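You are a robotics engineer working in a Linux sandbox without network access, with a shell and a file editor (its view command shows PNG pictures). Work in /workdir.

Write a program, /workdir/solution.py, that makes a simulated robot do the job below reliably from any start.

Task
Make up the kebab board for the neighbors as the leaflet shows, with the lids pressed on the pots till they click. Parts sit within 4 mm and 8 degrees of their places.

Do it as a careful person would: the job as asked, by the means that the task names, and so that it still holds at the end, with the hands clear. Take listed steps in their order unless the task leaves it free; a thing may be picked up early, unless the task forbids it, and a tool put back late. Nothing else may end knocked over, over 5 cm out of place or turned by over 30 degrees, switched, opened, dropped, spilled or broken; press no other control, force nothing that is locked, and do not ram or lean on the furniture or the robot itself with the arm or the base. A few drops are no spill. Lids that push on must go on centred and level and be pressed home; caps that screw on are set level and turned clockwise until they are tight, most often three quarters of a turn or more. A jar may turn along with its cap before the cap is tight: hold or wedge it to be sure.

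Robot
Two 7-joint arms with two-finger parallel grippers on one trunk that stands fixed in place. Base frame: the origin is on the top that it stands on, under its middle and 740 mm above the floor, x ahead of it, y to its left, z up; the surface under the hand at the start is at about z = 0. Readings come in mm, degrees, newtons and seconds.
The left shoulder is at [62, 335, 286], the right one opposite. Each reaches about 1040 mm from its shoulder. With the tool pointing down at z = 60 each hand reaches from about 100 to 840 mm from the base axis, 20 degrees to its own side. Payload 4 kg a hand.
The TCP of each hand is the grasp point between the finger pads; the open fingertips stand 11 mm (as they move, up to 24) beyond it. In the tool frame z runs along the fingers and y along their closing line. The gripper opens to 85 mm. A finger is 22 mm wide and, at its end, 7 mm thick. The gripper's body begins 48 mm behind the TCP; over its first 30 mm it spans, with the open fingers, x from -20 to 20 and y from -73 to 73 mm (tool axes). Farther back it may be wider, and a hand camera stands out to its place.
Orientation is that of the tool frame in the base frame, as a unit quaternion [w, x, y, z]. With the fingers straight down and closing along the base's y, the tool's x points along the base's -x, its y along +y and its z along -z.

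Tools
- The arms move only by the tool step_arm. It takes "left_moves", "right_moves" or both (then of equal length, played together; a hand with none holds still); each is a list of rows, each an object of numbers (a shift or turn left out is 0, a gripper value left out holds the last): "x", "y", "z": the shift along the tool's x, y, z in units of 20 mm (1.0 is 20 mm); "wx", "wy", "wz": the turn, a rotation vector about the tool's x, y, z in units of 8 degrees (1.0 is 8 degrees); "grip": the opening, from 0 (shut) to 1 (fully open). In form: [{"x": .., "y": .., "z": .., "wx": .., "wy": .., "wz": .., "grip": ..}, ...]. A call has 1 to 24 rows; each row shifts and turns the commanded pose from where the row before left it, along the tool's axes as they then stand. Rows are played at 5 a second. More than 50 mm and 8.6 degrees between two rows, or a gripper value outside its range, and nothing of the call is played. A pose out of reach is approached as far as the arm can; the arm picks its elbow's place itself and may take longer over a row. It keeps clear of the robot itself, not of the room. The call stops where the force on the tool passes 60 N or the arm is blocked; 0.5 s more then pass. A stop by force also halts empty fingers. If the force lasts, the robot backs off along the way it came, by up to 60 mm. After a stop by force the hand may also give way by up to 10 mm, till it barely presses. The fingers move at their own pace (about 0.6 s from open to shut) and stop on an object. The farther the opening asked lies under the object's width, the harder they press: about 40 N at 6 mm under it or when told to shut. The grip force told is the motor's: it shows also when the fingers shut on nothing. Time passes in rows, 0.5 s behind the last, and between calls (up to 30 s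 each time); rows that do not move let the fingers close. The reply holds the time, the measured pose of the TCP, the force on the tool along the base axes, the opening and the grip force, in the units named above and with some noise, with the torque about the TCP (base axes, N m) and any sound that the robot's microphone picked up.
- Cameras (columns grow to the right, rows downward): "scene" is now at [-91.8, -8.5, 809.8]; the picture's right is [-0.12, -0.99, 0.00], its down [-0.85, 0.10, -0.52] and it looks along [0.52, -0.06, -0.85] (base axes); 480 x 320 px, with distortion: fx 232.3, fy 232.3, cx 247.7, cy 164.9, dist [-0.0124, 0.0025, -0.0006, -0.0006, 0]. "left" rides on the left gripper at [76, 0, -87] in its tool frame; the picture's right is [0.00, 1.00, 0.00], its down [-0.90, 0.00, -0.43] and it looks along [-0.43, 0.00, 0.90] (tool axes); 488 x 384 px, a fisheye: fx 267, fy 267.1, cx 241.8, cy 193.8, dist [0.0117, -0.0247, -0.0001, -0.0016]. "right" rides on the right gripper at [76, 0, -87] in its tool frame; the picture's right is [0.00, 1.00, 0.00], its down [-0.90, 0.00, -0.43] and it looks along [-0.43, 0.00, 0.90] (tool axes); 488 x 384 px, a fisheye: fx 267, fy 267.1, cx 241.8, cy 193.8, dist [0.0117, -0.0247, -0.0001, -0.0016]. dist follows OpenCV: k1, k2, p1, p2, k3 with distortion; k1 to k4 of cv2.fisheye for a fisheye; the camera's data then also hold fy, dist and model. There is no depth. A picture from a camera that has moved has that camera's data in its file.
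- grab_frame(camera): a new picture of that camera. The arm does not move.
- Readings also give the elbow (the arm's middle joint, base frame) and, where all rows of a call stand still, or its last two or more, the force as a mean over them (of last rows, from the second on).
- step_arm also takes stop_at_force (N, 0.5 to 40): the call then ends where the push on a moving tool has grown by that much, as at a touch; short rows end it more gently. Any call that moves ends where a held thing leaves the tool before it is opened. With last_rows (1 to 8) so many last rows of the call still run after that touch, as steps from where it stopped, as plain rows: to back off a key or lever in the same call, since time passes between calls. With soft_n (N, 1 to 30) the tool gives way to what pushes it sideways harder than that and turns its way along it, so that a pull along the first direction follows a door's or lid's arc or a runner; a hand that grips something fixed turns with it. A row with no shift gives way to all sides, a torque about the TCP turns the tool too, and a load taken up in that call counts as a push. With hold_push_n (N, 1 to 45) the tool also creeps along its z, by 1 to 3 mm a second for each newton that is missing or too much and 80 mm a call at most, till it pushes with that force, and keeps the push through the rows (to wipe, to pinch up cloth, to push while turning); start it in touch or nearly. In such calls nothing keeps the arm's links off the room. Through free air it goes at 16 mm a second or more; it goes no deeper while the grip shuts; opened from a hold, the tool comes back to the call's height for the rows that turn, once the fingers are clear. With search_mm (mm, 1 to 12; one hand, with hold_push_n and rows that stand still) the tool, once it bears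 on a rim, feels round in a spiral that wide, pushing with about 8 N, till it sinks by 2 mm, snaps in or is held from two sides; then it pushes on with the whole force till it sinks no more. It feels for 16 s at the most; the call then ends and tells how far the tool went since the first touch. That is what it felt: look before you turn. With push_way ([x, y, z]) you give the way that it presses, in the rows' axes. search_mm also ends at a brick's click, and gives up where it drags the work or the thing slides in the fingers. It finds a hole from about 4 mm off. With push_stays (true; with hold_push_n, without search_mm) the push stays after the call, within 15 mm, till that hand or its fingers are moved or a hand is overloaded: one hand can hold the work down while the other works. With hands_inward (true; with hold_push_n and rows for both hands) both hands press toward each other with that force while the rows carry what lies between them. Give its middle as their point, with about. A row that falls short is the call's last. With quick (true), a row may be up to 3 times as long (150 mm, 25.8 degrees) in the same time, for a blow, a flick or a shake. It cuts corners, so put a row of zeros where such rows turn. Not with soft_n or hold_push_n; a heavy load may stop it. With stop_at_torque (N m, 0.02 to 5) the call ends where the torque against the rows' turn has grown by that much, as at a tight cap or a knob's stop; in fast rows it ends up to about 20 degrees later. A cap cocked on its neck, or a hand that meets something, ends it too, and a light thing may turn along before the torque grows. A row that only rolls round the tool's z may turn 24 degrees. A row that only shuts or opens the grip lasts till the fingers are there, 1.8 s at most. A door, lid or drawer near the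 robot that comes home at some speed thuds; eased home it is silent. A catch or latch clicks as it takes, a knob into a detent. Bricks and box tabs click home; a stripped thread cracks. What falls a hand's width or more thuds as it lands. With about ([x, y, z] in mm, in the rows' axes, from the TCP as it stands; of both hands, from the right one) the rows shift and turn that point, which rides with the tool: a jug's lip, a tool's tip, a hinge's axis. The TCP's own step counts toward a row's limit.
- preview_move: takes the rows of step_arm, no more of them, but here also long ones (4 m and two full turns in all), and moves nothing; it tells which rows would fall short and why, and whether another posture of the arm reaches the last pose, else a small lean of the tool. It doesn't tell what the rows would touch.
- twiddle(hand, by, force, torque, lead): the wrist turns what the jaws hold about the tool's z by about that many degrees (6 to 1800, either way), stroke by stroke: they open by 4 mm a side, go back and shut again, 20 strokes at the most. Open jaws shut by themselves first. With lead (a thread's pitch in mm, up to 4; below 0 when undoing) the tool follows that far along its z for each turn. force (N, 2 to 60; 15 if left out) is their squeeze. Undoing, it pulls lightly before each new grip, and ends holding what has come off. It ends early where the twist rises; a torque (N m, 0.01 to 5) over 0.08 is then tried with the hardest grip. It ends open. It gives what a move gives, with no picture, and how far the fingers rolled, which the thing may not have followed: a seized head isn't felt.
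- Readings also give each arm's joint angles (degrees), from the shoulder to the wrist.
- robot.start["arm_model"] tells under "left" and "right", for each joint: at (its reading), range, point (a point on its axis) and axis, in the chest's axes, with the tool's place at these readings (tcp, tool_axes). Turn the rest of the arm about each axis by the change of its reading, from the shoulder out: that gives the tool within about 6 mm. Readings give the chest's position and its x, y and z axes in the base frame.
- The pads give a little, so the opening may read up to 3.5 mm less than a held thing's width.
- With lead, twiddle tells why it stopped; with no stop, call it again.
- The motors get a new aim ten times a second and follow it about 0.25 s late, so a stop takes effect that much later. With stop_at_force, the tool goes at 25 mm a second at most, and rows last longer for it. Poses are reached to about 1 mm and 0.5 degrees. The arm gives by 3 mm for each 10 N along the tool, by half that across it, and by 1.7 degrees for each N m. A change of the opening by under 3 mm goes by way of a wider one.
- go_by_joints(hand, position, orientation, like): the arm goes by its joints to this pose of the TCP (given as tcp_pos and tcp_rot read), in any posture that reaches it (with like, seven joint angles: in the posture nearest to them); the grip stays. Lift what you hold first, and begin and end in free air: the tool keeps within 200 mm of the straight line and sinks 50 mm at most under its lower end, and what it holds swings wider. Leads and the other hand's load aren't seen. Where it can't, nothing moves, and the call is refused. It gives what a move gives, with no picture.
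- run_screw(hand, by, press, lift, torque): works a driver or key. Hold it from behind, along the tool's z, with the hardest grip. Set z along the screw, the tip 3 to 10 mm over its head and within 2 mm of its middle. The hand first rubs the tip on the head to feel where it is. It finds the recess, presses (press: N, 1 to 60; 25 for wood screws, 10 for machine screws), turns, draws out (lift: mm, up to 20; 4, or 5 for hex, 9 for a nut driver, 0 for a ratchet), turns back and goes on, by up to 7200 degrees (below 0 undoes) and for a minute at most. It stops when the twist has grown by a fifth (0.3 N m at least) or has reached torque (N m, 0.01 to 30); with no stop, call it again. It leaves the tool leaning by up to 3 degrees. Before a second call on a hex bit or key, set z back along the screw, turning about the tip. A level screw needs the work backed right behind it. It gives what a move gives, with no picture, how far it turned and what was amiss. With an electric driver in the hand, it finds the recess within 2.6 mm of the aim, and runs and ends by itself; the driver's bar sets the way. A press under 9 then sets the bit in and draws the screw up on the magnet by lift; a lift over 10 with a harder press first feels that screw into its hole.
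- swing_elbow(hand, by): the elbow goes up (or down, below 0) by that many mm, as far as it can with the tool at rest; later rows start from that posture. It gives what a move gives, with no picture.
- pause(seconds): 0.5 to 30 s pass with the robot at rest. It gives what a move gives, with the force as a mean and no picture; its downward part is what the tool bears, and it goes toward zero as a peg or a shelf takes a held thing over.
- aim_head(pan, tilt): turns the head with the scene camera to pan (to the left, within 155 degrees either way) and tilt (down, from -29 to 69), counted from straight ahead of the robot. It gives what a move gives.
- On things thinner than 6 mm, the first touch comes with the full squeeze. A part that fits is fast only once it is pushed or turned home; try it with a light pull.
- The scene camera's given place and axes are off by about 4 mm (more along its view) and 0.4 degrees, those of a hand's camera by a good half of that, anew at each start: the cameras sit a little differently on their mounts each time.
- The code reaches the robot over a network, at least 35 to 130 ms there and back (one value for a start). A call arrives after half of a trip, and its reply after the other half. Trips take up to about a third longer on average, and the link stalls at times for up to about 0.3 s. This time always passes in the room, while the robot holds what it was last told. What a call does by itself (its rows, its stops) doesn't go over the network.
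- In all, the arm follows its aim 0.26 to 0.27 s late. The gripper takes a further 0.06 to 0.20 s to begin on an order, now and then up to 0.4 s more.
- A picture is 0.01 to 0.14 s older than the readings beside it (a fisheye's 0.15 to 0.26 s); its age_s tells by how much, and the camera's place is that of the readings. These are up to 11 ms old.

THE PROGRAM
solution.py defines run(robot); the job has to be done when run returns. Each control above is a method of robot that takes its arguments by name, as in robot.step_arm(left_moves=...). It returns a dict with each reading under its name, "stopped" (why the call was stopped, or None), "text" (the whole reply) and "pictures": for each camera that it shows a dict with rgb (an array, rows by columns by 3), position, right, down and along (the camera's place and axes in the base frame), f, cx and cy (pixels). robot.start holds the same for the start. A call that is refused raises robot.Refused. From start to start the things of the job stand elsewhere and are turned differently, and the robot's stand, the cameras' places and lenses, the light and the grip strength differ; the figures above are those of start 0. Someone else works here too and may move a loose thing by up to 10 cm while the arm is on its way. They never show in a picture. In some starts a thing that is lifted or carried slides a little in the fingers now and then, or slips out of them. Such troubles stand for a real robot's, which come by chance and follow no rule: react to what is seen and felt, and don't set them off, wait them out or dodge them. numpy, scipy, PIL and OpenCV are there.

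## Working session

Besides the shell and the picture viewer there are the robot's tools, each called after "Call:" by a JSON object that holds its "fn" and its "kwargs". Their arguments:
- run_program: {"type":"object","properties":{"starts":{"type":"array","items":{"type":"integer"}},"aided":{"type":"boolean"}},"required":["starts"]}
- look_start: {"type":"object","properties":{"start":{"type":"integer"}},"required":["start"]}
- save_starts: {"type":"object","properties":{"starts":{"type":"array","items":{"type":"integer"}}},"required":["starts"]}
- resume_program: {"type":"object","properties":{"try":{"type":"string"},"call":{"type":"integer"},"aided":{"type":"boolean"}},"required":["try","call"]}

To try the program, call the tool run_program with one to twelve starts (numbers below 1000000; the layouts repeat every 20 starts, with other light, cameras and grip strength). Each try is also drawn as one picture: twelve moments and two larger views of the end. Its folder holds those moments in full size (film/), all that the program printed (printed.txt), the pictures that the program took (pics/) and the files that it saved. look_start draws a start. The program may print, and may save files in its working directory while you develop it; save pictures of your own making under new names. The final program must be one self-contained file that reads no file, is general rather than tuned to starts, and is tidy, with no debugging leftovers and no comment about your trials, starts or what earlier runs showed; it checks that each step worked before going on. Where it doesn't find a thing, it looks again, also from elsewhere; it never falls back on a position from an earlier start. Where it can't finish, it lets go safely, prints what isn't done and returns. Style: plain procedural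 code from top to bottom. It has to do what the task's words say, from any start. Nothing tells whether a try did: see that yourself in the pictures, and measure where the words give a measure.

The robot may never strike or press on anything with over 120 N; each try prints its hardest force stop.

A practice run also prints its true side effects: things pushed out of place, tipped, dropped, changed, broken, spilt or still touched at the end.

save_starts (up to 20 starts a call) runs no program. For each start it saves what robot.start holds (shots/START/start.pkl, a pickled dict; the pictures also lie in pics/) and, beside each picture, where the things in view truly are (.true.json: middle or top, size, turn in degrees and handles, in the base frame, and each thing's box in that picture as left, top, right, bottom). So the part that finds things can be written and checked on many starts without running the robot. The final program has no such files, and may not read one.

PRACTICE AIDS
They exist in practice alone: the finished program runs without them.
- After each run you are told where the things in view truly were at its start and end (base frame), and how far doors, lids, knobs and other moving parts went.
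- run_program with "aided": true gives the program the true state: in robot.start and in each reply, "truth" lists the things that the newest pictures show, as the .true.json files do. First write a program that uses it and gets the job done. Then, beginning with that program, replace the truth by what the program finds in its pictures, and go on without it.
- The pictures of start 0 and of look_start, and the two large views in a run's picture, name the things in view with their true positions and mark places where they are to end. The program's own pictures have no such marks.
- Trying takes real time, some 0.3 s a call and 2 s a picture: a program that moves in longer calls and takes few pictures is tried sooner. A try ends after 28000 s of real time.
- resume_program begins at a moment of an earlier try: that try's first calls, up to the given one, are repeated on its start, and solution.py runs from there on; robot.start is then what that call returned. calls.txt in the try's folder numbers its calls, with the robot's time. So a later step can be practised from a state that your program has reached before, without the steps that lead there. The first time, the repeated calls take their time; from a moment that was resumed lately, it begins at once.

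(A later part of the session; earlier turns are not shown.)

```bash
cd /workdir && cat src/a_geometry.py
```

```text
"""Makes up the kebab board: rests, kebabs, pots, lids and pitas, in the leaflet's order.

Lengths are in mm and angles in degrees. A pose is a 4 x 4 matrix in the base frame.
"""
import cv2
import numpy as np
from numpy.linalg import inv, norm
from scipy import ndimage
from scipy.spatial import ConvexHull
from scipy.spatial.transform import Rotation


# ---------------------------------------------------------------- geometry

def pose(position=(0, 0, 0), turn=(0, 0, 0)):
    result = np.eye(4)
    result[:3, :3] = cv2.Rodrigues(np.radians(np.array(turn, float)))[0]
    result[:3, 3] = position
    return result


def level(position, yaw=0):
    return pose(position, (0, 0, yaw))


def put(frame, points):
    return np.asarray(points, float) @ frame[:3, :3].T + frame[:3, 3]


def raised(frame, height):
    return pose((0, 0, height)) @ frame


def behind(tool, length):
    return tool @ pose((0, 0, -length))


def turn_of(frame):
    return Rotation.from_matrix(frame[..., :3, :3]).as_rotvec(degrees=True)


def apart(a, b):
    return norm(a[:3, 3] - b[:3, 3])


def angle(a, b):
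    return np.degrees(np.arccos(np.clip(a @ b, -1, 1)))


def unit(vectors):
    return vectors / (norm(vectors, axis=-1, keepdims=True) + 1e-9)


def rectangle(length, width, x=0, y=0):
    return np.array([(-1, -1), (1, -1), (1, 1), (-1, 1)]) * (length / 2, width / 2) + (x, y)


def circle(radius, x=0, y=0, count=36):
    around = np.arange(count) * 2 * np.pi / count
    return radius * np.c_[np.cos(around), np.sin(around)] + (x, y)


def prism(polygon, low, high):
    return np.array([(x, y, z) for z in (low, high) for x, y in polygon])


def ring(radius, z, count=16):
    return prism(circle(radius, count=count), z, z)[:count]


def grid(xs, ys, zs):
    return np.array([(x, y, z) for x in xs for y in ys for z in zs], float)


def tube(a, b, radius):
    frame = pose(a, Rotation.align_vectors([b - a], [(0, 0, 1)])[0].as_rotvec(degrees=True))
    return put(frame, prism(circle(radius, count=8), 0, norm(b - a)))


def planes_of(corners):
    """The faces of the corners' convex hull, as rows of outward normal and offset."""
    return np.unique(ConvexHull(corners).equations.round(5), axis=0)


def distance(points, planes):
    return (points @ planes[:, :3].T + planes[:, 3]).max(-1)


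def hidden(eye, points, solids, margin=1.5):
    """Tells which points lie behind one of the solids as seen from the eye."""
    result = np.zeros(points.shape[:-1], bool)
    for planes in solids:
        rate = (points - eye) @ planes[:, :3].T + 1e-9
        cross = (margin - planes[:, 3] - planes[:, :3] @ eye) / rate
        enter = np.where(rate < 0, cross, 0).max(-1)
        result |= enter < np.where(rate > 0, cross, 1).min(-1)
    return result


# ---------------------------------------------------------------- edges

# An edge sample is a point, a tangent and two normals. It shows to an eye that both normals face.

def stations(polyline, step):
    """Evenly spread points of a plane polyline, each with its tangent and its normal to the right."""
    for a, b in zip(polyline, polyline[1:]):
        count, (x, y) = max(1, round(norm(b - a) / step)), unit(b - a)
        for share in (np.arange(count) + 0.5) / count:
            yield a + share * (b - a), (x, y), (y, -x)


def border(polygon, z, face, step):
    """Samples of a flat face's edge, with the normals of the side and of the face."""
    return np.array([[(*point, z), (*tangent, 0), (*side, 0), (0, 0, face)]
                     for point, tangent, side in stations([*polygon, polygon[0]], step)])


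def contour(samples):
    """The samples of an edge between two faces, to show where only one of the faces is seen."""
    return np.r_[samples, samples[:, (0, 1, 3, 2)]] * np.array((1, 1, 1, -1))[:, None]


def crease(samples):
    """The samples of an edge between two faces, to show where either face is seen."""
    return np.r_[contour(samples), samples]


def lathe(profile, step):
    """The edges of a round thing whose radius and height follow the profile."""
    profile, rows = np.array(profile, float), []
    for (r, z), (dr, dz), (out, up) in stations(profile, step):
        rows += [put(level((0, 0, 0), yaw), [(r, 0, z), (dr, 0, dz), (out, -out / 11.4, up), (out, out / 11.4, up)])
                 for yaw in range(0, 360, 10) if out]
    sides = unit(np.diff(profile, axis=0)) @ [(0, -1), (1, 0)]
    for (r, z), (out_a, up_a), (out_b, up_b) in zip(profile[1:], sides, sides[1:]):
        rows += [put(level((0, 0, 0), yaw), [(r, 0, z), (0, 1, 0), (out_a, 0, up_a), (out_b, 0, up_b)])
                 for yaw in np.arange(0, 360, 360 / np.ceil(2 * np.pi * r / step))]
    return np.array(rows)


def slab(polygon, thickness, step):
    """The edges of a slab that stands in the x-z plane."""
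    rows = [*border(polygon, thickness / 2, 1, step), *border(polygon, -thickness / 2, -1, step)]
    sides = unit(np.roll(polygon, -1, 0) - polygon) @ [(0, -1), (1, 0)]
    for corner, before, after in zip(polygon, np.roll(sides, 1, 0), sides):
        if angle(before, after) > 25:
            for z in np.linspace(-0.3, 0.3, 4) * thickness:
                rows.append([(*corner, z), (0, 0, 1), (*before, 0), (*after, 0)])
    return put(ON_EDGE, rows)


def skin(corners, count=120):
    """Points spread over the corners' convex hull, each with its normal."""
    hull, random = ConvexHull(corners), np.random.default_rng(0)
    faces = corners[hull.simplices]
    areas = np.cumsum(norm(np.cross(faces[:, 1] - faces[:, 0], faces[:, 2] - faces[:, 0]), axis=1))
    chosen = np.searchsorted(areas, (np.arange(count) + 0.5) / count * areas[-1])
    return np.stack([(random.dirichlet((1, 1, 1), count)[..., None] * faces[chosen]).sum(1), hull.equations[chosen, :3]], 1)


# ---------------------------------------------------------------- the kit

ON_EDGE = pose(turn=(90, 0, 0))
LYING = pose(turn=(0, 90, 0))
NOTCHES = [(x + side * 8.7, 23 if side else 14) for x in (75, 25, -25, -75) for side in (1, 0, -1)]
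REST = np.array([(-96, -23), (96, -23), (96, 23), *NOTCHES, (-96, 23)], float)
ARC = np.array([(x, 37.8 - x * x / 140) for x in np.linspace(40.7, -40.7, 13)])
PITA = np.array([(0, -38.5), (40.2, 23), *ARC, (-40.2, 23)])
KEBAB = [(0.3, -100), (1.9, -87.5), (1.9, -56), (7, -55), (14, -49), (15, -42),
         (15, 42), (14, 49), (7, 55), (1.9, 56), (1.9, 100), (0, 100)]
BOARD_HOLES = [rectangle(194.3, 9.6, -92, v) for v in (-75, 75)]
BOARD_HOLES += [circle(24.7, 60, v, 24) for v in (-72, 0, 72)]
BOARD_HOLES += [rectangle(26.7, 11.9, 152.2, v) for v in (-72, 0, 72)]
LEAFLET_SLOPE = pose(turn=(0, -60, 0))

POT_HULL = np.r_[ring(26.5, 21, 12), ring(21.5, -21, 12)]
POT_SIDES = lathe([(0, -21), (21.2, -21), (26.5, 20.8), (0, 20.8)], 4.5)
LID_SIDES = lathe([(0, -5), (29.5, -5), (29.5, 5), (0, 5)], 5)
BOARD_SIDES = np.r_[border(rectangle(400, 220), 28, 1, 12), border(rectangle(400, 220), 0, -1, 12)]

# For each kind: convex hulls, the edges of its sides, further edges, its colours, the turns about its upright in which
# it looks the same, its height when it waits, and how high a stand then hides it.
POT = dict(
    hulls=[POT_HULL], sides=POT_SIDES,
    marks=np.r_[border(circle(21.2), -21, -1, 5), border(circle(23.8), 21, 1, 5), border(circle(23.3)[::-1], 19, 1, 5)],
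    spins=range(0, 360, 15), height=21, stand=0, least=0.5, width=52.2, opening=70, tip=0.5, depth=9,
    pinches=[((0, 0, 0), across, 49) for across in ring(1, 0, 24)[:12]])
KINDS = {
    'rest': dict(
        hulls=[prism(rectangle(192, 8), -23, 23)], sides=slab(REST, 8, 7), marks=slab(REST, 8, 7), colours=['walnut'],
        spins=(0, 180), height=31, stand=20, least=0.56, width=8, opening=28, tip=-1, depth=12,
        pinches=[((x, 0, 0), across, width) for x in (-86, -52, 0, 52, 86) for across, width in (((0, 0, 1), 46), ((0, 1, 0), 8))]),
    'kebab': dict(
        hulls=[put(LYING, np.r_[prism(circle(14.5, count=8), -48, 48), prism(circle(9, count=8), -56, 56)]), prism(rectangle(200, 4), -2, 2)],
        sides=put(LYING, lathe(KEBAB, 5)), marks=np.zeros((0, 4, 3)), colours=['meat'],
        spins=(0,), height=16, stand=0, least=0.62, width=29, opening=38, tip=-10.5, depth=16, pinches=[]),
    'rice': dict(POT, colours=['blue', 'yellow']),
    'tzatziki': dict(POT, colours=['green', 'white']),
    'harissa': dict(POT, colours=['pale', 'red']),
    'lid': dict(
        hulls=[prism(circle(29.4, count=12), -5, 5)], sides=LID_SIDES,
        marks=np.r_[border(circle(23.9), 5, 1, 5), border(circle(23.9)[::-1], 5, 1, 5),
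                    border(circle(27)[::-1], 3, -1, 5), border(circle(27.5), -5, -1, 5)], colours=['pale', 'white'],
        spins=range(0, 360, 15), height=5, stand=0, least=0.66, width=58.7, opening=75, tip=-2.2, depth=7,
        pinches=[((0, 0, 0), across, 58.7) for across in ring(1, 0, 24)[:12]]),
    'pita': dict(
        hulls=[put(ON_EDGE, prism([PITA[0], *ARC[::3]], -4.5, 4.5))], sides=slab(PITA, 8, 5), marks=slab(PITA, 8, 5), colours=['toast'],
        spins=(0, 180), height=47, stand=28, least=0.58, width=9, opening=30, tip=9, depth=18,
        pinches=[((-11.7 * side, 0, 7), (0.837 * side, 0, -0.547), 68) for side in (1, -1)] + [((0, 0, -8), (0, 1, 0), 9)]),
}
for spec in KINDS.values():
    spec.update(contour=contour(spec['sides']), skin=skin(spec['hulls'][0]))
    spec['edges'] = np.r_[spec['contour'], spec['marks']]
KINDS['lid']['skin'] = np.array([(point, (0, 0, side)) for side, radius in ((1, 26.7), (-1, 28)) for point in ring(radius, 5 * side, 24)])

# The two large things have points that show their colour, and points around them that do not.
KINDS['board'] = dict(
    hulls=[prism(rectangle(400, 220), 0, 28)], colour='warm',
    edges=np.concatenate([crease(BOARD_SIDES)] + [crease(border(hole[::-1], 28, 1, 9)) for hole in BOARD_HOLES]),
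    inside=grid(range(-185, 186, 74), (-98, -40, 40, 98), [28]),
    around=np.r_[grid(range(-180, 181, 60), (-135, 135), [14]), grid((-225, 225), (-80, 0, 80), [14])])
KINDS['leaflet'] = dict(
    hulls=[np.array([(x, y, z) for y in (-210, 210) for x, z in ((0, 0), (153, 265), (240, 0))])], colour='paper',
    edges=put(LEAFLET_SLOPE, crease(border(rectangle(306, 420, 153), 0, 1, 12))),
    inside=put(LEAFLET_SLOPE, np.r_[grid([9], range(-200, 201, 50), [0]), grid((30, 60, 90), (-200, 200), [0])]),
    around=np.r_[grid([-10], range(-200, 201, 50), [0]), put(LEAFLET_SLOPE, grid((10, 25), (-224, 224), [0]))])

# The leaflet's steps, each with its place on the board. The skewers' points lie on the rice's side.
STEPS = [('rest', level((-92, v, 39))) for v in (75, -75)]
STEPS += [('kebab', level((u, 0, 56), 90)) for u in (-17, -67, -117, -167)]
STEPS += [(kind, level((60, v, 40))) for kind, v in (('rice', -72), ('tzatziki', 0), ('harissa', 72))]
STEPS += [('lid', level((60, v, 59))) for v in (-72, 0, 72)]
STEPS += [('pita', level((152.2, v, 47))) for v in (72, 0, -72)]


def solids_of(kind, place):
    return [planes_of(put(place, hull)) for hull in KINDS[kind]['hulls']]


# ---------------------------------------------------------------- the robot's shape

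HANDS = ('left', 'right')
OTHER = {'left': 'right', 'right': 'left'}
SHOULDER = {'left': np.array([60, 330, 286.0]), 'right': np.array([60, -330, 286.0])}
UPPER_ARM, FOREARM, WRIST, OPEN = 421, 314, 310, 85
MIRROR = {'left': np.array([1, 1, 1]), 'right': np.array([1, -1, 1])}
SWIVELS = np.arange(-30, 76, 15)
# For each joint: its lowest angle, the range in which it is at ease, and its highest angle.
JOINT_RANGES = np.array([(-170, -120, 120, 170), (-5, 22, 90, 120), (-170, -120, 120, 170), (22, 45, 130, 143),
                         (-170, -120, 120, 170), (0, 28, 98, 114), (-168, -135, 135, 168)], float)
DOWN = pose(turn=(0, 180, 0))
CAMERA_MOUNT = pose((76, 0, -87), (0, -25.5, 0)) @ pose(turn=(0, 0, 90))


def tool_pose(position, yaw, lean=0):
    """A hand that points down and leans away from its camera's side; at yaw 0 that side faces the robot."""
    return level(position, yaw) @ pose(turn=(0, -lean, 0)) @ DOWN


def euler(turns):
    """The z, y and z angles of rotation matrices."""
    return np.degrees(np.stack([np.arctan2(turns[..., 1, 2], turns[..., 0, 2]), np.arccos(np.clip(turns[..., 2, 2], -1, 1)),
                                np.arctan2(turns[..., 2, 1], -turns[..., 2, 0])], -1))


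def joints_of(hand, tools, swivels):
    """The joint angles for tool poses, with the elbow swung outward from its highest place by the swivel."""
    turns = tools[..., :3, :3] * MIRROR[hand] * MIRROR[hand][:, None]
    arm = (tools[..., :3, 3] - SHOULDER[hand]) * MIRROR[hand] - WRIST * turns[..., 2]
    span = np.clip(norm(arm, axis=-1, keepdims=True), 120, UPPER_ARM + FOREARM - 0.1)
    along, side, swivels = unit(arm), unit(np.cross((0, 0, 1), arm)), np.radians(swivels)[..., None]
    outward = np.cross(along, side) * np.cos(swivels) + side * np.sin(swivels)
    reach = (span ** 2 + UPPER_ARM ** 2 - FOREARM ** 2) / (2 * span)
    elbow = along * reach + outward * np.sqrt(UPPER_ARM ** 2 - reach ** 2)
    hinge = np.cross(outward, along)
    upper, fore = (np.stack([np.cross(hinge, z), hinge, z], -1) for z in (unit(elbow), unit(along * span - elbow)))
    return np.concatenate([euler(upper) * (-1, 1, 1), euler(upper.swapaxes(-1, -2) @ fore)[..., 1:2],
                           euler(fore.swapaxes(-1, -2) @ turns * (-1, -1, 1))], -1)


def tools_of(hand, joints):
    """The tool poses at these joint angles."""
    turns, spots = np.eye(3), 0
    angles = joints.reshape(-1, 7) * (-1, 1, 1, 1, 1, 1, 1)
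    for axes, first, length in (('ZY', 0, UPPER_ARM), ('ZY', 2, FOREARM), ('ZYZ', 4, WRIST)):
        turns = turns @ Rotation.from_euler(axes, angles[:, first:first + len(axes)], degrees=True).as_matrix()
        spots = spots + length * turns[:, :, 2]
    tools = np.tile(np.eye(4), (len(angles), 1, 1))
    tools[:, :3, :3] = turns * (-1, -1, 1) * MIRROR[hand] * MIRROR[hand][:, None]
    tools[:, :3, 3] = spots * MIRROR[hand] + SHOULDER[hand]
    return tools.reshape(*joints.shape[:-1], 4, 4)


def fingertip(gap):
    return np.interp(gap, (0, 30, 45, 60, 72, 85), (23.9, 23.6, 21.9, 19, 15.6, 10.9))


def gripper_solids(tool, gap):
    tip, y = fingertip(gap), gap / 2
    finger = [(y, tip), (y + 7.5, tip), (y + 15, tip - 20), (y + 15, tip - 42), (y, tip - 42)]
    links = [(y + 1, tip - 41), (y + 13, tip - 40), (y + 30, tip - 47), (66, tip - 84), (66, -100), (7, -100), (7, -76)]
    blocks = [[(a * half, b * y, z) for a in (-1, 1) for y, z in shape]
              for b in (-1, 1) for half, shape in ((11, finger), (19, links))]
    blocks.append(prism(rectangle(76, 60), -100, -68))
    return [planes_of(put(tool, block)) for block in blocks]


def hand_solids(tool, gap):
    """The gripper with its camera and the wrist."""
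    blocks = prism(rectangle(60, 110, 75), -125, -74), prism(circle(50, count=8), -WRIST, -100)
    return gripper_solids(tool, gap) + [planes_of(put(tool, block)) for block in blocks]


def hand_balls(gap):
    """The hand, its camera and the wrist as balls (x, y, z, radius) in the tool frame."""
    tip, y = fingertip(gap), gap / 2
    balls = []
    for side in (-1, 1):
        balls += [(x, side * (y + 4), tip - 4, 4) for x in (-7, 0, 7)]
        balls += [(x, side * (y + out), tip - back, out) for x in (-5, 5) for out, back in ((6, 13), (8, 24), (8, 36))]
        balls += [(x, side * out, tip - back, 14) for x in (-6, 6) for out, back in ((y + 14, 54), (y / 2 + 35, 72), (52, 94))]
        balls += [(80, side * out, -97, 23) for out in (10, 32)]
    balls += [(0, 0, z, 42) for z in (-108, -140)] + [(45, 0, -130, 25)]
    balls += [(0, 0, z, 48) for z in range(-170, -WRIST - 1, -35)]
    return np.array(balls, float)
```

```bash
cd /workdir && cat src/b_fit.py src/d_motion.py
```

```text
# ---------------------------------------------------------------- measuring in pictures

def project(pic, points):
    """Pixels of points given in the camera's frame."""
    x, y, z = np.moveaxis(points, -1, 0)
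    k = pic['dist']
    if pic['model'] == 'fisheye':
        radius = np.hypot(x, y) + 1e-9
        off = np.minimum(np.arctan2(radius, z), 1.5)
        scale = off * np.polyval([*k[3::-1], 1], off ** 2) / radius
        u, v = x * scale, y * scale
    else:
        x, y = x / np.maximum(z, 1), y / np.maximum(z, 1)
        r2 = np.minimum(x * x + y * y, 4)
        scale = np.polyval([k[4], k[1], k[0], 1], r2)
        u = x * scale + 2 * k[2] * x * y + k[3] * (r2 + 2 * x * x)
        v = y * scale + 2 * k[3] * x * y + k[2] * (r2 + 2 * y * y)
    return np.stack([pic['cx'] + pic['f'] * u, pic['cy'] + pic['fy'] * v], -1)


def in_frame(pic, pixels):
    height, width = pic['rgb'].shape[:2]
    inside = (np.abs(pixels - (width / 2, height / 2)) < (width / 2 - 4, height / 2 - 4)).all(-1)
    return inside & (norm(pixels - (pic['cx'], pic['cy']), axis=-1) < 272)


def sample(image, pixels):
    return cv2.remap(image, pixels.astype(np.float32), None, cv2.INTER_LINEAR, borderMode=cv2.BORDER_REPLICATE)


def edge_strength(pic, pixels, normals, offsets):
    """How sharply the colour changes across each edge sample, at each offset in pixels."""
    line = pixels[:, None] + offsets[:, None] * normals[:, None]
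    tangents = normals[:, None, ::-1] * (1, -1)
    colours = sum(sample(pic['smooth'], line + shift * tangents) for shift in (-1.5, 0, 1.5)) / 3
    slope = ndimage.gaussian_filter1d(colours, 0.6 / PIXEL_STEP, 1, order=1, mode='nearest') / PIXEL_STEP
    base = ndimage.gaussian_filter1d(colours, 6 / PIXEL_STEP, 1, mode='nearest') + 20
    change = slope / base
    light = change.mean(-1, keepdims=True)
    return np.sqrt(light[..., 0] ** 2 + 3 * ((change - light) ** 2).sum(-1))


def edge_samples(kind, place, pic, pivot, mount, floor, blockers):
    """The visible edge samples: pixels, normals, and how twists of the thing and the camera shift them."""
    eye = pic['eye'] @ mount
    edges = KINDS[kind]['edges']
    shown = ((((inv(place) @ eye)[:3, 3] - edges[:, :1]) * edges[:, 2:]).sum(-1) > 0).all(1)
    points, tangents = edges[shown & (put(place, edges[:, 0])[:, 2] > floor), :2].swapaxes(0, 1)
    to_camera = inv(eye)
    pixels = project(pic, put(to_camera @ place, points))
    seen = in_frame(pic, pixels) & ~hidden(eye[:3, 3], put(place, points), pic['blockers'] + blockers)
    points, pixels = points[seen], pixels[seen]
    ahead = project(pic, put(to_camera @ place, points + 0.2 * tangents[seen])) - pixels
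    normals = unit(ahead[:, ::-1] * (1, -1))
    moved = [to_camera @ pivot @ nudge @ inv(pivot) @ place for nudge in NUDGES]
    moved += [inv(nudge) @ to_camera @ place for nudge in NUDGES]
    shifts = project(pic, np.array([put(frame, points) for frame in moved])) - pixels
    return pixels, normals, (shifts * normals).sum(-1).T * 10, seen.sum() / max(len(seen), 1)


def best_twist(strength, offsets, shifts):
    """Searches, coarse to fine, for the twist (in standard deviations) that lays most samples on edges."""
    random = np.random.default_rng(0)
    count, size = shifts.shape
    twists = np.r_[np.zeros((1, size)), random.normal(size=(1500, size))]
    for blur in (4, 2.5, 1.5, 1, 0.5):
        soft = ndimage.gaussian_filter1d(strength / (strength + 2 * WEAK_EDGE), blur / PIXEL_STEP / 2, 1)
        columns = np.clip((twists @ shifts.T - offsets[0]) / PIXEL_STEP + 0.5, 0, len(offsets) - 1).astype(int)
        score = soft[np.arange(count), columns].mean(1) - 0.004 * (twists ** 2).sum(1)
        best = twists[np.argsort(-score)[:20]]
        spread = np.linalg.cholesky(inv(3 * shifts.T @ shifts / count / blur ** 2 + 4 * np.eye(size)))
        twists = np.r_[best, np.repeat(best, 30, 0) + random.normal(size=(600, size)) @ spread.T]
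    return best[0]


def fit(kind, place, pics, sigma, pivot=None, floor=-99, blockers=(), mount_sigma=(0,) * 6):
    """Lays a thing's edges on the pictures' edges.

    sigma tells how far the pose may be off, along and about the pivot's axes. Gives the pose, the
    share of visible edge samples that found an edge, the share that is visible, and the camera's correction.
    """
    pivot = place if pivot is None else pivot
    sigma = np.array([*sigma, *mount_sigma], float)
    free = sigma > 0
    twist = np.zeros(12)
    for reach in (None, 2.5, 2, 1.5, 0):
        found, mount = pivot @ pose(twist[:3], twist[3:6]) @ inv(pivot) @ place, pose(twist[6:9], twist[9:])
        views = [edge_samples(kind, found, pic, pivot, mount, floor, list(blockers)) for pic in pics]
        shifts = np.concatenate([view[2] for view in views])[:, free] * sigma[free]
        if len(shifts) < 12:
            return place, 0, 0, mount
        span = np.ceil(min(2.5 * norm(shifts, axis=1).max(), 60)) + 3 if reach is None else 8
        offsets = np.arange(-span, span + 0.01, PIXEL_STEP)
        strength = np.concatenate([edge_strength(pic, *view[:2], offsets)
                                   for pic, view in zip(pics, views) if len(view[0])])
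        if reach is None:
            twist[free] = best_twist(strength, offsets, shifts) * sigma[free]
            continue
        left, middle, right = strength[:, :-2], strength[:, 1:-1], strength[:, 2:]
        peaks = middle * ((middle > left) & (middle >= right))
        where = offsets[1:-1] + PIXEL_STEP / 2 * (left - right) / np.minimum(left - 2 * middle + right, -1e-6)
        worth = peaks / (peaks + WEAK_EDGE) * np.exp(-0.5 * (where / (reach or 1.2)) ** 2)
        if not reach:
            return found, worth.max(1).mean(), np.mean([view[3] for view in views]), mount
        miss = where[np.arange(len(where)), worth.argmax(1)]
        step = np.zeros(free.sum())
        for _ in range(5):
            weighted = shifts.T * worth.max(1) / (1 + ((miss - shifts @ step) / (0.4 * reach)) ** 2)
            step = np.linalg.solve(weighted @ shifts + np.eye(len(step)), weighted @ miss - twist[free] / sigma[free])
        twist[free] += step * sigma[free]


PIXEL_STEP = 0.5
WEAK_EDGE = 0.03
NUDGES = [pose(twist[:3], twist[3:]) for twist in 0.1 * np.eye(6)]


# ---------------------------------------------------------------- talking to the robot

STATE = {}     # the robot, its last reading, the board's pose and each camera's colour balance
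ARMS = {}      # for each hand: its commanded pose, its camera's correction, its load and whether it is parked
THINGS = []    # the parts in the room: kind, pose, and the step that put them on the board
ROOM = []      # solids that stay where they are
MISSES = []    # the tool poses at which a grip came to nothing
HOPELESS = 250


def call(control, **arguments):
    reply = getattr(STATE['robot'], control)(**arguments)
    STATE['reading'] = reply
    STATE['clicked'] |= 'snap' in reply['text']
    return reply


def tool_of(hand):
    w, x, y, z = STATE['reading'][hand + '_tcp_rot']
    return pose(STATE['reading'][hand + '_tcp_pos'], Rotation.from_quat([x, y, z, w]).as_rotvec(degrees=True))


def gap_of(hand):
    return STATE['reading'][hand + '_finger_gap']


def holds(hand):
    load = ARMS[hand]['load']
    return load is not None and gap_of(hand) > 0.6 * load['width']


def look(camera):
    """Takes a picture and adds the camera's pose and what blocks its view."""
    call('pause', seconds=0.5)
    pic = dict(STATE['robot'].grab_frame(camera=camera)['pictures'][camera], camera=camera, blockers=[])
    pic['smooth'] = pic['rgb'].astype(np.float32)
    if camera in HANDS:
        pic['eye'] = tool_of(camera) @ CAMERA_MOUNT @ ARMS[camera]['mount']
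        pic['blockers'] = gripper_solids(tool_of(camera), gap_of(camera)) + STATE['leaflets']
        if not ARMS[OTHER[camera]]['parked']:
            pic['blockers'] += gripper_solids(tool_of(OTHER[camera]), gap_of(OTHER[camera]))
    else:
        axes = np.array([pic[key] for key in ('right', 'down', 'along', 'position')]).T
        pic['eye'] = np.r_[axes, [(0, 0, 0, 1)]] @ STATE['scene_mount']
    return pic


def set_gap(hand, gap):
    call('step_arm', **{hand + '_moves': [{'grip': gap / OPEN}]})


def play(hand, poses, gap=None, **options):
    """Leads the hand through the poses. Tells whether it got to the end without a stop."""
    arm = ARMS[hand]
    arm['parked'] = False
    for first in range(0, len(poses), 24):
        rows, chunk = [], poses[first:first + 24]
        for before, after in zip([arm['aim'], *chunk], chunk):
            step = inv(before) @ after
            rows.append(dict(zip(('x', 'y', 'z', 'wx', 'wy', 'wz'), np.r_[step[:3, 3] / 20, turn_of(step) / 8].tolist())))
        if gap is not None:
            rows[0]['grip'] = gap / OPEN
        stopped = call('step_arm', **{hand + '_moves': rows}, **options)['stopped']
        if stopped and "row's line" in stopped:
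            way = unit(chunk[-1][:3, 3] - arm['aim'][:3, 3])
            arm['aim'] = pose(way * (way @ (tool_of(hand) - arm['aim'])[:3, 3])) @ arm['aim']
        else:
            arm['aim'] = tool_of(hand) if stopped or 'hold_push_n' in options else chunk[-1]
        if stopped:
            return False
    return True


def blend(a, b, share):
    result = a @ pose(turn=share * turn_of(inv(a) @ b))
    result[:3, 3] = a[:3, 3] + share * (b[:3, 3] - a[:3, 3])
    return result


def move(hand, goal, step=30, **options):
    """Moves in a straight line; step is the length of a row."""
    start = ARMS[hand]['aim']
    count = int(max(apart(start, goal) / step, norm(turn_of(inv(start) @ goal)) / 6)) + 1
    return play(hand, [blend(start, goal, (i + 1) / count) for i in range(count)], **options)


def shift(hand, way, step=30, **options):
    return move(hand, pose(way) @ ARMS[hand]['aim'], step, **options)


def feel(hand, way, force, step=5):
    """Shifts the hand slowly and stops at a touch. Tells whether the way was free."""
    return shift(hand, way, step, stop_at_force=force)


def steer(hand, goal, share=1, **options):
    """Moves to a nearby goal and makes up for a share of what the hand is now off its commanded pose."""
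    off = inv(tool_of(hand)) @ ARMS[hand]['aim']
    return move(hand, goal @ blend(np.eye(4), off, share), 12, **options)


def withdraw(hand, by):
    move(hand, behind(ARMS[hand]['aim'], by))


# ---------------------------------------------------------------- planning motions

def obstacles(but=None):
    solids = ROOM + STATE['leaflets'] + (solids_of('board', STATE['board']) if 'board' in STATE else [])
    for thing in THINGS:
        if thing is not but:
            solids = solids + solids_of(thing['kind'], thing['pose']) + stand_of(thing)
    return solids


def stand_of(thing):
    """The piece of the holder or rack that a waiting rest or pita stands in."""
    size = {'rest': (212, 30, 20), 'pita': (100, 50, 28)}.get(thing['kind'])
    if not size or thing['step'] is not None or thing['fallen']:
        return []
    return [planes_of(put(raised(thing['pose'], -thing['pose'][2, 3]), prism(rectangle(*size[:2]), 0, size[2])))]


def arm_solids(hand):
    """The hand with its load, and the forearm."""
    tool, load = tool_of(hand), ARMS[hand]['load']
    forearm = planes_of(tube(put(tool, (0, 0, -WRIST)), STATE['reading'][hand + '_elbow'], 55))
    return hand_solids(tool, gap_of(hand)) + [forearm] + (solids_of(load['kind'], tool @ load['in_hand']) if load else [])


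def load_balls(hand):
    """What the hand holds, as balls in the tool frame."""
    load = ARMS[hand]['load']
    if not load:
        return np.zeros((0, 4))
    corners = np.concatenate(KINDS[load['kind']]['hulls'])
    low, high = corners.min(0), corners.max(0)
    points = grid(np.linspace(low[0], high[0], 7), (low[1], high[1]), (low[2], high[2]))
    return np.c_[put(load['in_hand'], points), np.full(len(points), 5)]


def clearances(tools, balls, solids):
    """For each tool pose, the balls' least distance from each solid."""
    planes = np.concatenate(solids).astype(np.float32)
    centres = (balls[:, :3] @ tools[..., :3, :3].swapaxes(-1, -2) + tools[..., None, :3, 3]).astype(np.float32)
    firsts = np.cumsum([0] + [len(solid) for solid in solids[:-1]])
    return (np.maximum.reduceat(centres @ planes[:, :3].T + planes[:, 3], firsts, -1) - balls[:, 3:]).min(-2)


def strain(joints):
    """How near the joints are to their limits: 0 at ease, 100 at a limit."""
    low, easy_low, easy_high, high = JOINT_RANGES.T
    excess = np.maximum((easy_low - joints) / (easy_low - low), (joints - easy_high) / (high - easy_high))
    return 100 * (np.maximum(excess, 0) ** 3).sum(-1)


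def posture(hand):
    return np.array(STATE['reading'][hand + '_joint angles'])


def crowding(tools, gap, solids, backs=(0,)):
    """For each tool pose, what the nearness of the solids costs there and farther back along the fingers."""
    tools, balls = np.array(tools)[:, None] @ [pose((0, 0, -back)) for back in backs], hand_balls(gap)
    fingers, body = (clearances(tools, balls[chosen], solids) for chosen in (balls[:, 3] < 10, balls[:, 3] > 10))
    return (np.maximum(4 - fingers, 0) ** 2 / 4 + np.maximum(15 - body, 0) ** 2 / 3
            + 30 * np.maximum(-np.minimum(fingers + 1, body), 0)).sum(-1).max(1)


def awkwardness(hand, tools, backs=(0,)):
    """For each tool pose and swivel, what the arm's posture costs there and farther back along the fingers."""
    tools = np.array(tools)[:, None] @ [pose((0, 0, -back)) for back in backs]
    joints = joints_of(hand, tools[:, :, None], SWIVELS)
    return strain(joints).max(1) + (SWIVELS - 25) ** 2 / 400 + np.abs(joints[:, 0] - posture(hand)).max(-1) / 20


def trouble(hand, tools, gap, solids, backs=(0,)):
    return crowding(tools, gap, solids, backs) + awkwardness(hand, tools, backs).min(1)


def legs_trouble(hand, postures, balls, solids):
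    """What going by the joints through these postures costs in nearness, tilt and strain; and the least room."""
    joints = np.linspace(postures[:-1], postures[1:], 14, axis=1)
    tools = tools_of(hand, joints)
    room = clearances(tools, balls, solids).min(-1)
    tilt = np.degrees(np.arccos(np.minimum(-tools[..., 2, 2], 1)))
    spots = tools[..., :3, 3]
    bulge = norm(spots - np.linspace(spots[:, 0], spots[:, -1], 14, axis=1), axis=-1)
    sag = spots[:, [0, -1], 2].min(1)[:, None] - spots[..., 2]
    excess = np.array([min(35, room[0, 0] - 4, room[-1, -1] - 4) - room, tilt - max(tilt[0, 0], tilt[-1, -1]) - 10,
                       bulge - 140, sag - 30, (strain(joints) - strain(joints[[0, -1], [0, -1]]).max() - 60) / 10])
    return (np.maximum(excess, 0) ** 2).sum(), room.min() - min(0, room[0, 0], room[-1, -1])


def route(hand, goal, swivel, seed):
    """The stops on a clear way to the goal, each as tool pose and joint angles."""
    start, end = posture(hand), joints_of(hand, goal, swivel)
    balls, solids = np.r_[hand_balls(gap_of(hand)), load_balls(hand)], obstacles() + arm_solids(OTHER[hand])
    random, options = np.random.default_rng(seed), []
    for count in range(min(seed, 2), 4):
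        shares = np.linspace(0, 1, count + 2)[1:-1, None]
        middles = tools_of(hand, start + shares * (end - start))
        for middle, along in zip(middles, unit((1 - shares) * tool_of(hand)[:3, 2] + shares * goal[:3, 2])):
            middle[:3, :3] = Rotation.align_vectors([along], [middle[:3, 2]])[0].as_matrix() @ middle[:3, :3]
        best, least = np.zeros((count, 4)), np.inf
        for attempt in range(1 + 70 * count):
            offsets = best + (attempt > 0) * random.normal(size=4) * (50, 50, 40, 12) * random.random((count, 1)) ** 2
            tools = middles.copy()
            tools[:, :3, 3] += offsets[:, :3]
            postures = np.array([start, *joints_of(hand, tools, swivel + offsets[:, 3]), end])
            cost, room = legs_trouble(hand, postures, balls, solids)
            if cost < least:
                best, least = offsets, cost
                options.append((cost + 20 * count, room, list(zip([*tools, goal], postures[1:]))))
            if cost < 15:
                return options[-1][2]
    _, room, stops = min(options, key=lambda option: option[0])
    return stops if room > -2 else []


def fly(hand, goal, ahead=0):
    """Goes through free air, in a posture that also suits the next stretch ahead. Gives up where a load is lost."""
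    for seed in range(5):
        swivel = SWIVELS[awkwardness(hand, [goal], (0, -ahead))[0].argmin()]
        for tool, joints in route(hand, goal, swivel, seed):
            if ARMS[hand]['load'] and not holds(hand):
                return
            x, y, z, w = Rotation.from_matrix(tool[:3, :3]).as_quat().tolist()
            try:
                stopped = call('go_by_joints', hand=hand, position=tool[:3, 3].tolist(), orientation=[w, x, y, z],
                               like=joints.tolist())['stopped']
            except STATE['robot'].Refused:
                break
            ARMS[hand].update(aim=tool_of(hand) if stopped else tool, parked=False)
            if stopped:
                call('pause', seconds=0.5)
                break
            if tool is goal:
                return
    raise RuntimeError('the %s hand found no clear way' % hand)


def travel(hand, goal, ahead=0):
    """Flies to the goal with the other hand out of the way."""
    park(OTHER[hand])
    fly(hand, goal, ahead)


def easiest(hands, tools, gap=OPEN, solids=None, extra=0):
    """The hand and the pose, among the given ones, that are easiest to get to."""
    options = []
    for hand in hands:
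        cost = trouble(hand, tools, gap, solids or obstacles()) + 40 * (1 - np.array(tools)[:, 2, 2] ** 2) + extra
        options.append((cost.min() + 25 * ARMS[hand]['parked'], hand, tools[cost.argmin()]))
    cost, hand, tool = min(options, key=lambda option: option[0])
    if cost > HOPELESS:
        raise RuntimeError('no hand can get there')
    return hand, tool


def park(hand):
    if not ARMS[hand]['parked']:
        fly(*easiest([hand], [tool_pose(SHOULDER[hand] * (1, 2, 1) + (220, 0, 50), yaw) for yaw in range(0, 360, 30)]))
        ARMS[hand]['parked'] = True


def view(target, height, hands=HANDS, yaws=range(0, 360, 30), leans=(-15, 0, 15, 30)):
    """Brings a hand camera over the target and takes a picture."""
    hand, tool = easiest(hands, [tool_pose(target, yaw, lean) @ pose((-30, 0, -height)) for yaw in yaws for lean in leans])
    travel(hand, tool)
    return look(hand)


def begin(robot):
    STATE.clear()
    STATE.update(robot=robot, reading=robot.start, clicked=False, balance={}, wall=800, leaflets=[], scene_mount=np.eye(4))
    ARMS.update({hand: dict(aim=tool_of(hand), mount=np.eye(4), load=None, parked=False) for hand in HANDS})
    THINGS.clear()
    MISSES.clear()
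    ROOM[:] = [np.array([(0, 0, 1.0, 0)]), planes_of(prism(circle(50, count=12), 0, 60)),
               planes_of(prism(rectangle(146, 52), 58, 118)), planes_of(prism(circle(30, count=8), 0, 900))]
    for x, y, _ in SHOULDER.values():
        ROOM.append(planes_of(prism(circle(52, x, y, 12), 0, 230)))
        ROOM.append(planes_of(prism(circle(85, x, y, 12), 225, 350)))
```

```bash
cd /workdir && cat dev/log.py dev/rec.py dev/drop.py dev/ed.py dev/chk.py dev/m3.py dev/lib.py; ls runs | tail -30; ls dev
```

```text
def wrap(name,before=None,after=None):
    f=globals()[name]
    def g(*a,**k):
        if before: before(*a,**k)
        r=f(*a,**k)
        if after: after(r,*a,**k)
        return r
    globals()[name]=g
def att(P): return '%s t%.0f y%.0f'%(P[:3,3].round(),angle(P[:3,2],np.array([0,0,1.])),np.degrees(np.arctan2(P[1,0],P[0,0])))
def tell(t): return '%s%s %s e%.2f c%.2f'%(t['kind'],'(F)' if t['fallen'] else '',att(t['pose']),t['edges'],t['colours'])
def after_fit(r,kind,place,pics,*a,**k):
    st=[x for x in stack() if x not in('fit','after_fit')]
    if st and st[-1] in('refit','measure','sits','calibrate','hand_over'):
        ts=[t for t in (pics[-1].get('truth') or []) if NAMES.get(t['name'])==kind]; x=''
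        if ts:
            t=min(ts,key=lambda t:apart(tpose(t),r[0])); x='err %s tilt %.0f/%d'%(r[0][:3,3]-tpose(t)[:3,3],angle(r[0][:3,2],np.array([0,0,1.])),t['tilt'])
        say('  fit',st[-1],kind,'n%d q %.2f v %.2f'%(len(pics),*r[1:3]),'moved',tw(inv(place)@r[0]),x)
wrap('fit',None,after_fit)
wrap('do_step',lambda s:(DEV.update(step=s),say('STEP',s,STEPS[s][0])))
wrap('pick',None,lambda r,s:say(' pick ->',r and (r,'gap',gap_of(r),*coordinates(r,tool_of(r)))))
wrap('grasp',None,lambda r,t,w:say('  grasp ->',r,'gap',gap_of(w['hand'])))
wrap('deliver',None,lambda r,h,s:say(' deliver ->',r,'gap',gap_of(h),*coordinates(h,tool_of(h))))
wrap('lower',None,lambda r,h,s,_,a:say('  lower early %.1f'%r,'aside',a,'gap',gap_of(h),'F',STATE['reading'][h+'_ft_force']))
wrap('choose',None,lambda r,s:say('  choose',tell(r[0]),'cost %.0f'%r[1]['cost'],r[1]['hand'],'lean %.0f'%angle((r[0]['pose']@r[1]['grip'])[:3,2],np.array([0,0,-1.])),'w',r[1]['width'],'RELAY' if 'relay' in r[1] else ''))
wrap('feel',None,lambda r,h,w,*a,**k:'lower' in stack() or say('  feel free' if r else '  feel touch',np.array(w,float),'at',tool_of(h)[:3,3],'F',STATE['reading'][h+'_ft_force']))
wrap('search',lambda k,n:say(' SEARCH',k,n),lambda r,k,n:say(' search done; missing',missing(k)))
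wrap('identify',None,lambda r,k,s,p:say('  IDENTIFY',k,s,len(p),'->',[tell(t) for t in waiting(k) if t.get('pics') is p]))
wrap('detect',None,lambda r,p,k,*a,**kw:stack()[-2 if stack()[-1]=='detect' else -1] in('search','identify') and say('    detect',len(p),[tell(t) for t in r[:3]]))
wrap('scan',None,lambda r,p,k:say('  scan missing',{x:missing(x) for x in PARTS if missing(x)}))
wrap('survey',None,lambda r:say('SURVEY',*['\n    '+tell(t) for t in THINGS]))
wrap('sits',None,lambda r,s,p:r or say('  NOT SITTING',s))
wrap('let_go',lambda h:ARMS[h]['load'] and say(' LET GO' if holds(h) else ' LOST',h,ARMS[h]['load']['kind'],tool_of(h)[:3,3]))
wrap('hand_over',lambda g,w:say(' HAND OVER',g['hand']),lambda r,g,w:say(' handed ->',r))
wrap('drag',lambda t:say(' DRAG',tell(t)),lambda r,t:say(' dragged to',r))
wrap('plan_meeting',None,lambda r,*a:'hand_over' in stack() and say('  meeting cost %.0f'%r['cost']))
wrap('locate_board',lambda:say(' locate board'))
def run(robot): harness(job,robot)


# ---------------------------------------------------------------- development harness
import pickle, time, traceback
np.set_printoptions(precision=1, suppress=True, linewidth=200)
NAMES={'serving board':'board','skewer rest':'rest','lamb kebab':'kebab','rice pot':'rice','tzatziki pot':'tzatziki','harissa pot':'harissa','pot lid':'lid','toasted pita':'pita','leaflet':'leaflet'}
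DEV=dict(n=0,calls=0,truth=None,log=[],t0=time.time())
def tpose(t):
    c=list(t['centre'])
    if t['name']=='serving board': c[2]=0
    return level(c,t.get('yaw',0))
def tw(T): return np.r_[T[:3,3],turn_of(T)]
def say(*a):
    with open('log.txt','a') as f: print('[%d t%.0f p%d]'%(DEV['calls'],STATE['reading']['t'],DEV['n']),*a,file=f)
def stack(): return [f.name for f in traceback.extract_stack() if f.name in globals() and f.name not in('stack','look','call','run')]
class Proxy:
    def __init__(s,robot): s._r=robot; s.start=robot.start; s.Refused=robot.Refused; DEV['truth']=robot.start.get('truth')
    def __getattr__(s,name):
        def f(**k):
            try: r=getattr(s._r,name)(**k)
            except s.Refused as e: say('REFUSED',name,e,{a:b for a,b in k.items() if 'moves' not in a}); raise
            DEV['calls']+=1
            if 'truth' in r: DEV['truth']=r['truth']
            if name!='grab_frame':
                ex=[l for l in r['text'].split('\n') if not l.startswith(('t:','left_','right_','chest','head','left joints allow','right joints allow'))]
                DEV['log'].append(dict(n=DEV['calls'],name=name,stack=stack(),keys=[x for x in k],ex=ex,r={a:b for a,b in r.items() if a not in('pictures','text')}))
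                ex=[e for e in ex if e and 'changed by as much as was asked' not in e]
                if ex: say('/'.join(stack()[3:7]),'!!',*ex)
            return r
        return f
_look=look
def look(camera):
    pic=_look(camera)
    d={k:v for k,v in pic.items() if k not in('smooth','rgb')}
    d.update(png=cv2.imencode('.png',pic['rgb'])[1],truth=DEV['truth'],stack=stack(),call=DEV['calls'],t=STATE['reading']['t'],things=[{k:v for k,v in t.items() if k!='pics'} for t in THINGS],board=STATE.get('board'),step=DEV.get('step'),case=DEV.get('case'),held={h:ARMS[h]['load'] and {k:v for k,v in ARMS[h]['load'].items() if k!='pics'} for h in HANDS},wall=STATE['wall'],leaflets=STATE['leaflets'],room=list(ROOM),white=STATE.get('balance'),
             tool=tool_of(camera) if camera in HANDS else None,gap=gap_of(camera) if camera in HANDS else None)
    pickle.dump(d,open('p%03d.pkl'%DEV['n'],'wb')); pic['truth']=DEV['truth']; DEV['n']+=1
    return pic
def coordinates(hand,T): return np.r_[T[:3,3],np.degrees(np.arctan2(-T[1,0],-T[0,0])),angle(T[:3,2],np.array([0,0,-1.]))],posture(hand).astype(int)
_route=route
def route(hand,goal,sw,seed):
    t0=time.process_time(); r=_route(hand,goal,sw,seed)
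    if seed or len(r)!=1 and len(r)!=2: say('  route',hand,'seed',seed,'stops',len(r),'cpu %.1f'%(time.process_time()-t0),goal[:3,3])
    return r
def harness(job,robot):
    try: job(Proxy(robot))
    except Exception:
        print(traceback.format_exc()); say(traceback.format_exc())
    say('end; cpu %.0f wall %.0f'%(time.process_time(),time.time()-DEV['t0']))
    pickle.dump(DEV['log'],open('calls.pkl','wb'))
_pick2=pick
def pick(step):
    hand=_pick2(step)
    rng=DEV.setdefault('rng',np.random.default_rng(int(abs(STATE['reading']['t'])*1000)))
    done=DEV.setdefault('dropped',set())
    if hand and holds(hand) and step not in done:
        done.add(step)
        if rng.random()<DROP.get(STEPS[step][0],0.5):
            a=tool_of(hand); b=seat_of(step)[:3,3]; share=max(rng.random()-0.5,0)**2*3
            if share>0.05: fly(hand,pose((b-a[:3,3])*(share,share,0)+(0,0,rng.uniform(0,40)))@a)
            if holds(hand):
                g=tool_of(hand); ang=rng.uniform(0,6.28); way=np.array([np.cos(ang),np.sin(ang),0])*rng.uniform(1,9)
                tv=np.cross(way,(0,0,1))/norm(way)*rng.uniform(0,5); ps=[]
                for i in range(1,5):
                    p=pose(turn=tv*i)@g; p[:3,3]=g[:3,3]+way*i; ps.append(p)
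                play(hand,ps,gap=OPEN); set_gap(hand,0); say(' DROPPED',STEPS[step][0])
    return hand
DROP=dict(rest=0.7,kebab=0.2,rice=0.4,tzatziki=0.4,harissa=0.4,lid=0.5,pita=0.6)
_identify=identify
def identify(k,s,p):
    _identify(k,s,p)
    for t in {tuple(t['centre']):t for q in p for t in q['truth'] or [] if NAMES.get(t['name'])==k and norm(np.array(t['centre'][:2])-s[:2])<100}.values(): say('    truth',t['centre'],'t',t['tilt'],'y',t['yaw'])
def sub(f,a,b):
    s=open('/workdir/src/'+f).read(); assert s.count(a)==1,(f,a,s.count(a)); open('/workdir/src/'+f,'w').write(s.replace(a,b))
A,B,C,D,E='a_geometry.py','b_fit.py','c_find.py','d_motion.py','e_job.py'
exec(open('/workdir/dev/lib.py').read())
def check(T):
    b=[t for t in T if t['name']=='serving board'][0]; B=tpose(b); worst=(0,''); wa=(0,'')
    for s,(k,P) in enumerate(STEPS):
        P=B@P; c=[t for t in T if NAMES.get(t['name'])==k]
        if not c: worst=max(worst,(999,k)); continue
        t=min(c,key=lambda t:apart(tpose(t),P)); per=360 if k=='kebab' else 180
        a=abs((t['yaw']-turn_of(P)[2]+per/2)%per-per/2) if k in('rest','kebab','pita') else 0
        if k!='kebab': a=max(a,t.get('tilt',0))
        worst=max(worst,(apart(tpose(t),P),k)); wa=max(wa,(a,k))
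    return '%.1f mm %s, %.0f deg %s'%(*worst,*wa)
for d in sorted(glob.glob(f'/workdir/runs/{sys.argv[1]}_*')):
    T={}
    for f in sorted(glob.glob(d+'/p[0-9]*.pkl'))[-6:]:
        for t in pickle.load(open(f,'rb'))['truth']: T[t['name'],tuple(t['centre'])]=t
    log=open(d+'/log.txt').read()
    print(d[-11:],check(list(T.values())),{k:log.count(k) for k in('left the tool','DROPPED','SEARCH','IDENTIFY','DRAG','HAND OVER','pick -> None','grasp -> False','deliver -> False','NOT SITTING','REFUSED','locate board','GAVE UP') if log.count(k)-(k=='locate board')},log.split('\n')[-2][-22:])
exec(open('/workdir/dev/lib.py').read())
ims=[];lab=[]
for a in sys.argv[2:]:
    r,s,n=a.split(':'); kind=sys.argv[1]
    p=load(f'/workdir/runs/{r}_start{s}/p{int(n):03d}.pkl')
    STATE.update(balance=p['white'],wall=p['wall'],leaflets=p['leaflets'])
    known=[t for t in p['things'] if t['kind']!=kind or t['step'] is not None]+[dict(kind='board',pose=p['board'])]
    hints=[t['pose'] for t in p['things'] if t['kind']==kind and not t['fallen'] and t['step'] is None]
    eye=p['eye'][:3,3]
    R=detect([p],kind,known,eye,1.1*eye[2],hints=hints)
    print(a,p['stack'][-2:],'hints',[h[:3,3].round() for h in hints]); 
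    for t in R: print('    ',t['pose'][:3,3].round(),'%.2f %.2f %.2f %.2f'%(t['edges'],t['colours'],t['seen'],t['score']))
    paints=[paint_of(p,kind,known)]
    im=big(p,1.5)
    for t in p['truth']:
        if NAMES.get(t['name'])==kind:
            j=judge([p],paints,kind,tpose(t),False); print('   truth',t['centre'],t['tilt'],'->',j['pose'][:3,3].round(),'%.2f %.2f %.2f %.2f'%(j['edges'],j['colours'],j['seen'],j['score']))
    for t in R[:3]: draw(im,p,kind,t['pose'],KINDS[kind]['stand']-1,sc=1.5)
    ims.append(im); lab.append(a)
sheet(ims,2,labels=lab)
import sys,pickle,glob,json,time,os
for f in sorted(glob.glob('/workdir/src/[a-y]_*.py')): exec(compile(open(f).read(),f,'exec'))
np.set_printoptions(precision=2,suppress=True,linewidth=190)
NAMES={'serving board':'board','skewer rest':'rest','lamb kebab':'kebab','rice pot':'rice','tzatziki pot':'tzatziki','harissa pot':'harissa','pot lid':'lid','toasted pita':'pita','leaflet':'leaflet'}
def tpose(t):
    c=list(t['centre'])
    if t['name']=='serving board': c[2]=0
    return level(c,t.get('yaw',0))
def qpose(p,q):
    T=np.eye(4); T[:3,:3]=Rotation.from_quat([*q[1:],q[0]]).as_matrix(); T[:3,3]=p; return T
def draw(im,pic,kind,place,seated=-99,col=(0,255,0),sc=2,blockers=()):
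    px,n,_,_=edge_samples(kind,place,pic,place,np.eye(4),seated,list(blockers))
    for (u,v) in px: cv2.circle(im,(int((u+.5)*sc*8-4),int((v+.5)*sc*8-4)),8,col,-1,cv2.LINE_AA,3)
def big(pic,sc=2,g=0.8): return cv2.resize((255*(pic['rgb']/255.)**g).astype(np.uint8),None,fx=sc,fy=sc,interpolation=cv2.INTER_CUBIC)
def sheet(ims,nc,name='a',labels=None,flip=True):
    H=max(i.shape[0] for i in ims);W=max(i.shape[1] for i in ims); out=[]
    for k,i in enumerate(ims):
        if flip and abs(i.shape[0]/i.shape[1]-384/488)<0.003: i=i[::-1,::-1]
        c=np.zeros((H,W,3),np.uint8); c[:i.shape[0],:i.shape[1]]=i
        if labels: cv2.putText(c,labels[k],(4,14),0,0.45,(255,255,0),1)
        out.append(c)
    while len(out)%nc: out.append(out[0]*0)
    cv2.imwrite(f'/workdir/out/{name}.png',np.vstack([np.hstack(out[i:i+nc]) for i in range(0,len(out),nc)])[:,:,::-1])
def tw(T): return np.r_[T[:3,3],turn_of(T)]
def load(f):
    p=pickle.load(open(f,'rb')); p['rgb']=cv2.imdecode(p['png'],1); p['smooth']=p['rgb'].astype(np.float32); p['file']=f; return p
def short(f): return f.split('runs/')[-1].replace('_start','s').replace('.pkl','')
014_start3
015_start11
015_start12
015_start13
015_start14
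015_start15
015_start16
015_start17
015_start18
016_start20
016_start21
017_start22
017_start23
017_start24
017_start25
017_start26
017_start27
018_start26
019_start28
019_start29
019_start30
019_start31
019_start32
019_start33
019_start34
019_start35
019_start36
019_start37
019_start38
019_start39
aided.py
base.py
build.sh
c1.py
c2.py
calib0.py
cam.py
chk.py
col.py
collect.py
drop.py
e1.py
e2.py
e3.py
e4.py
ed.py
f1.py
f2.py
g1.py
h1.py
h2.py
ik.py
j.py
k1.py
k2.py
k3.py
k4.py
lib.py
log.py
m1.py
m2.py
m3.py
mkresume.py
odd.py
p1.py
rec.py
resume_state.py
s1.py
s2.py
s3.py
sheet.py
show.py
sp.py
sp2.py
src_v1
src_v2
stat.py
t1.py
t2.py
t3.py
t4.py
t5.py
t6.py
t7.py
v1.py
v2.py
v3.py
x1.py
x2.py
```

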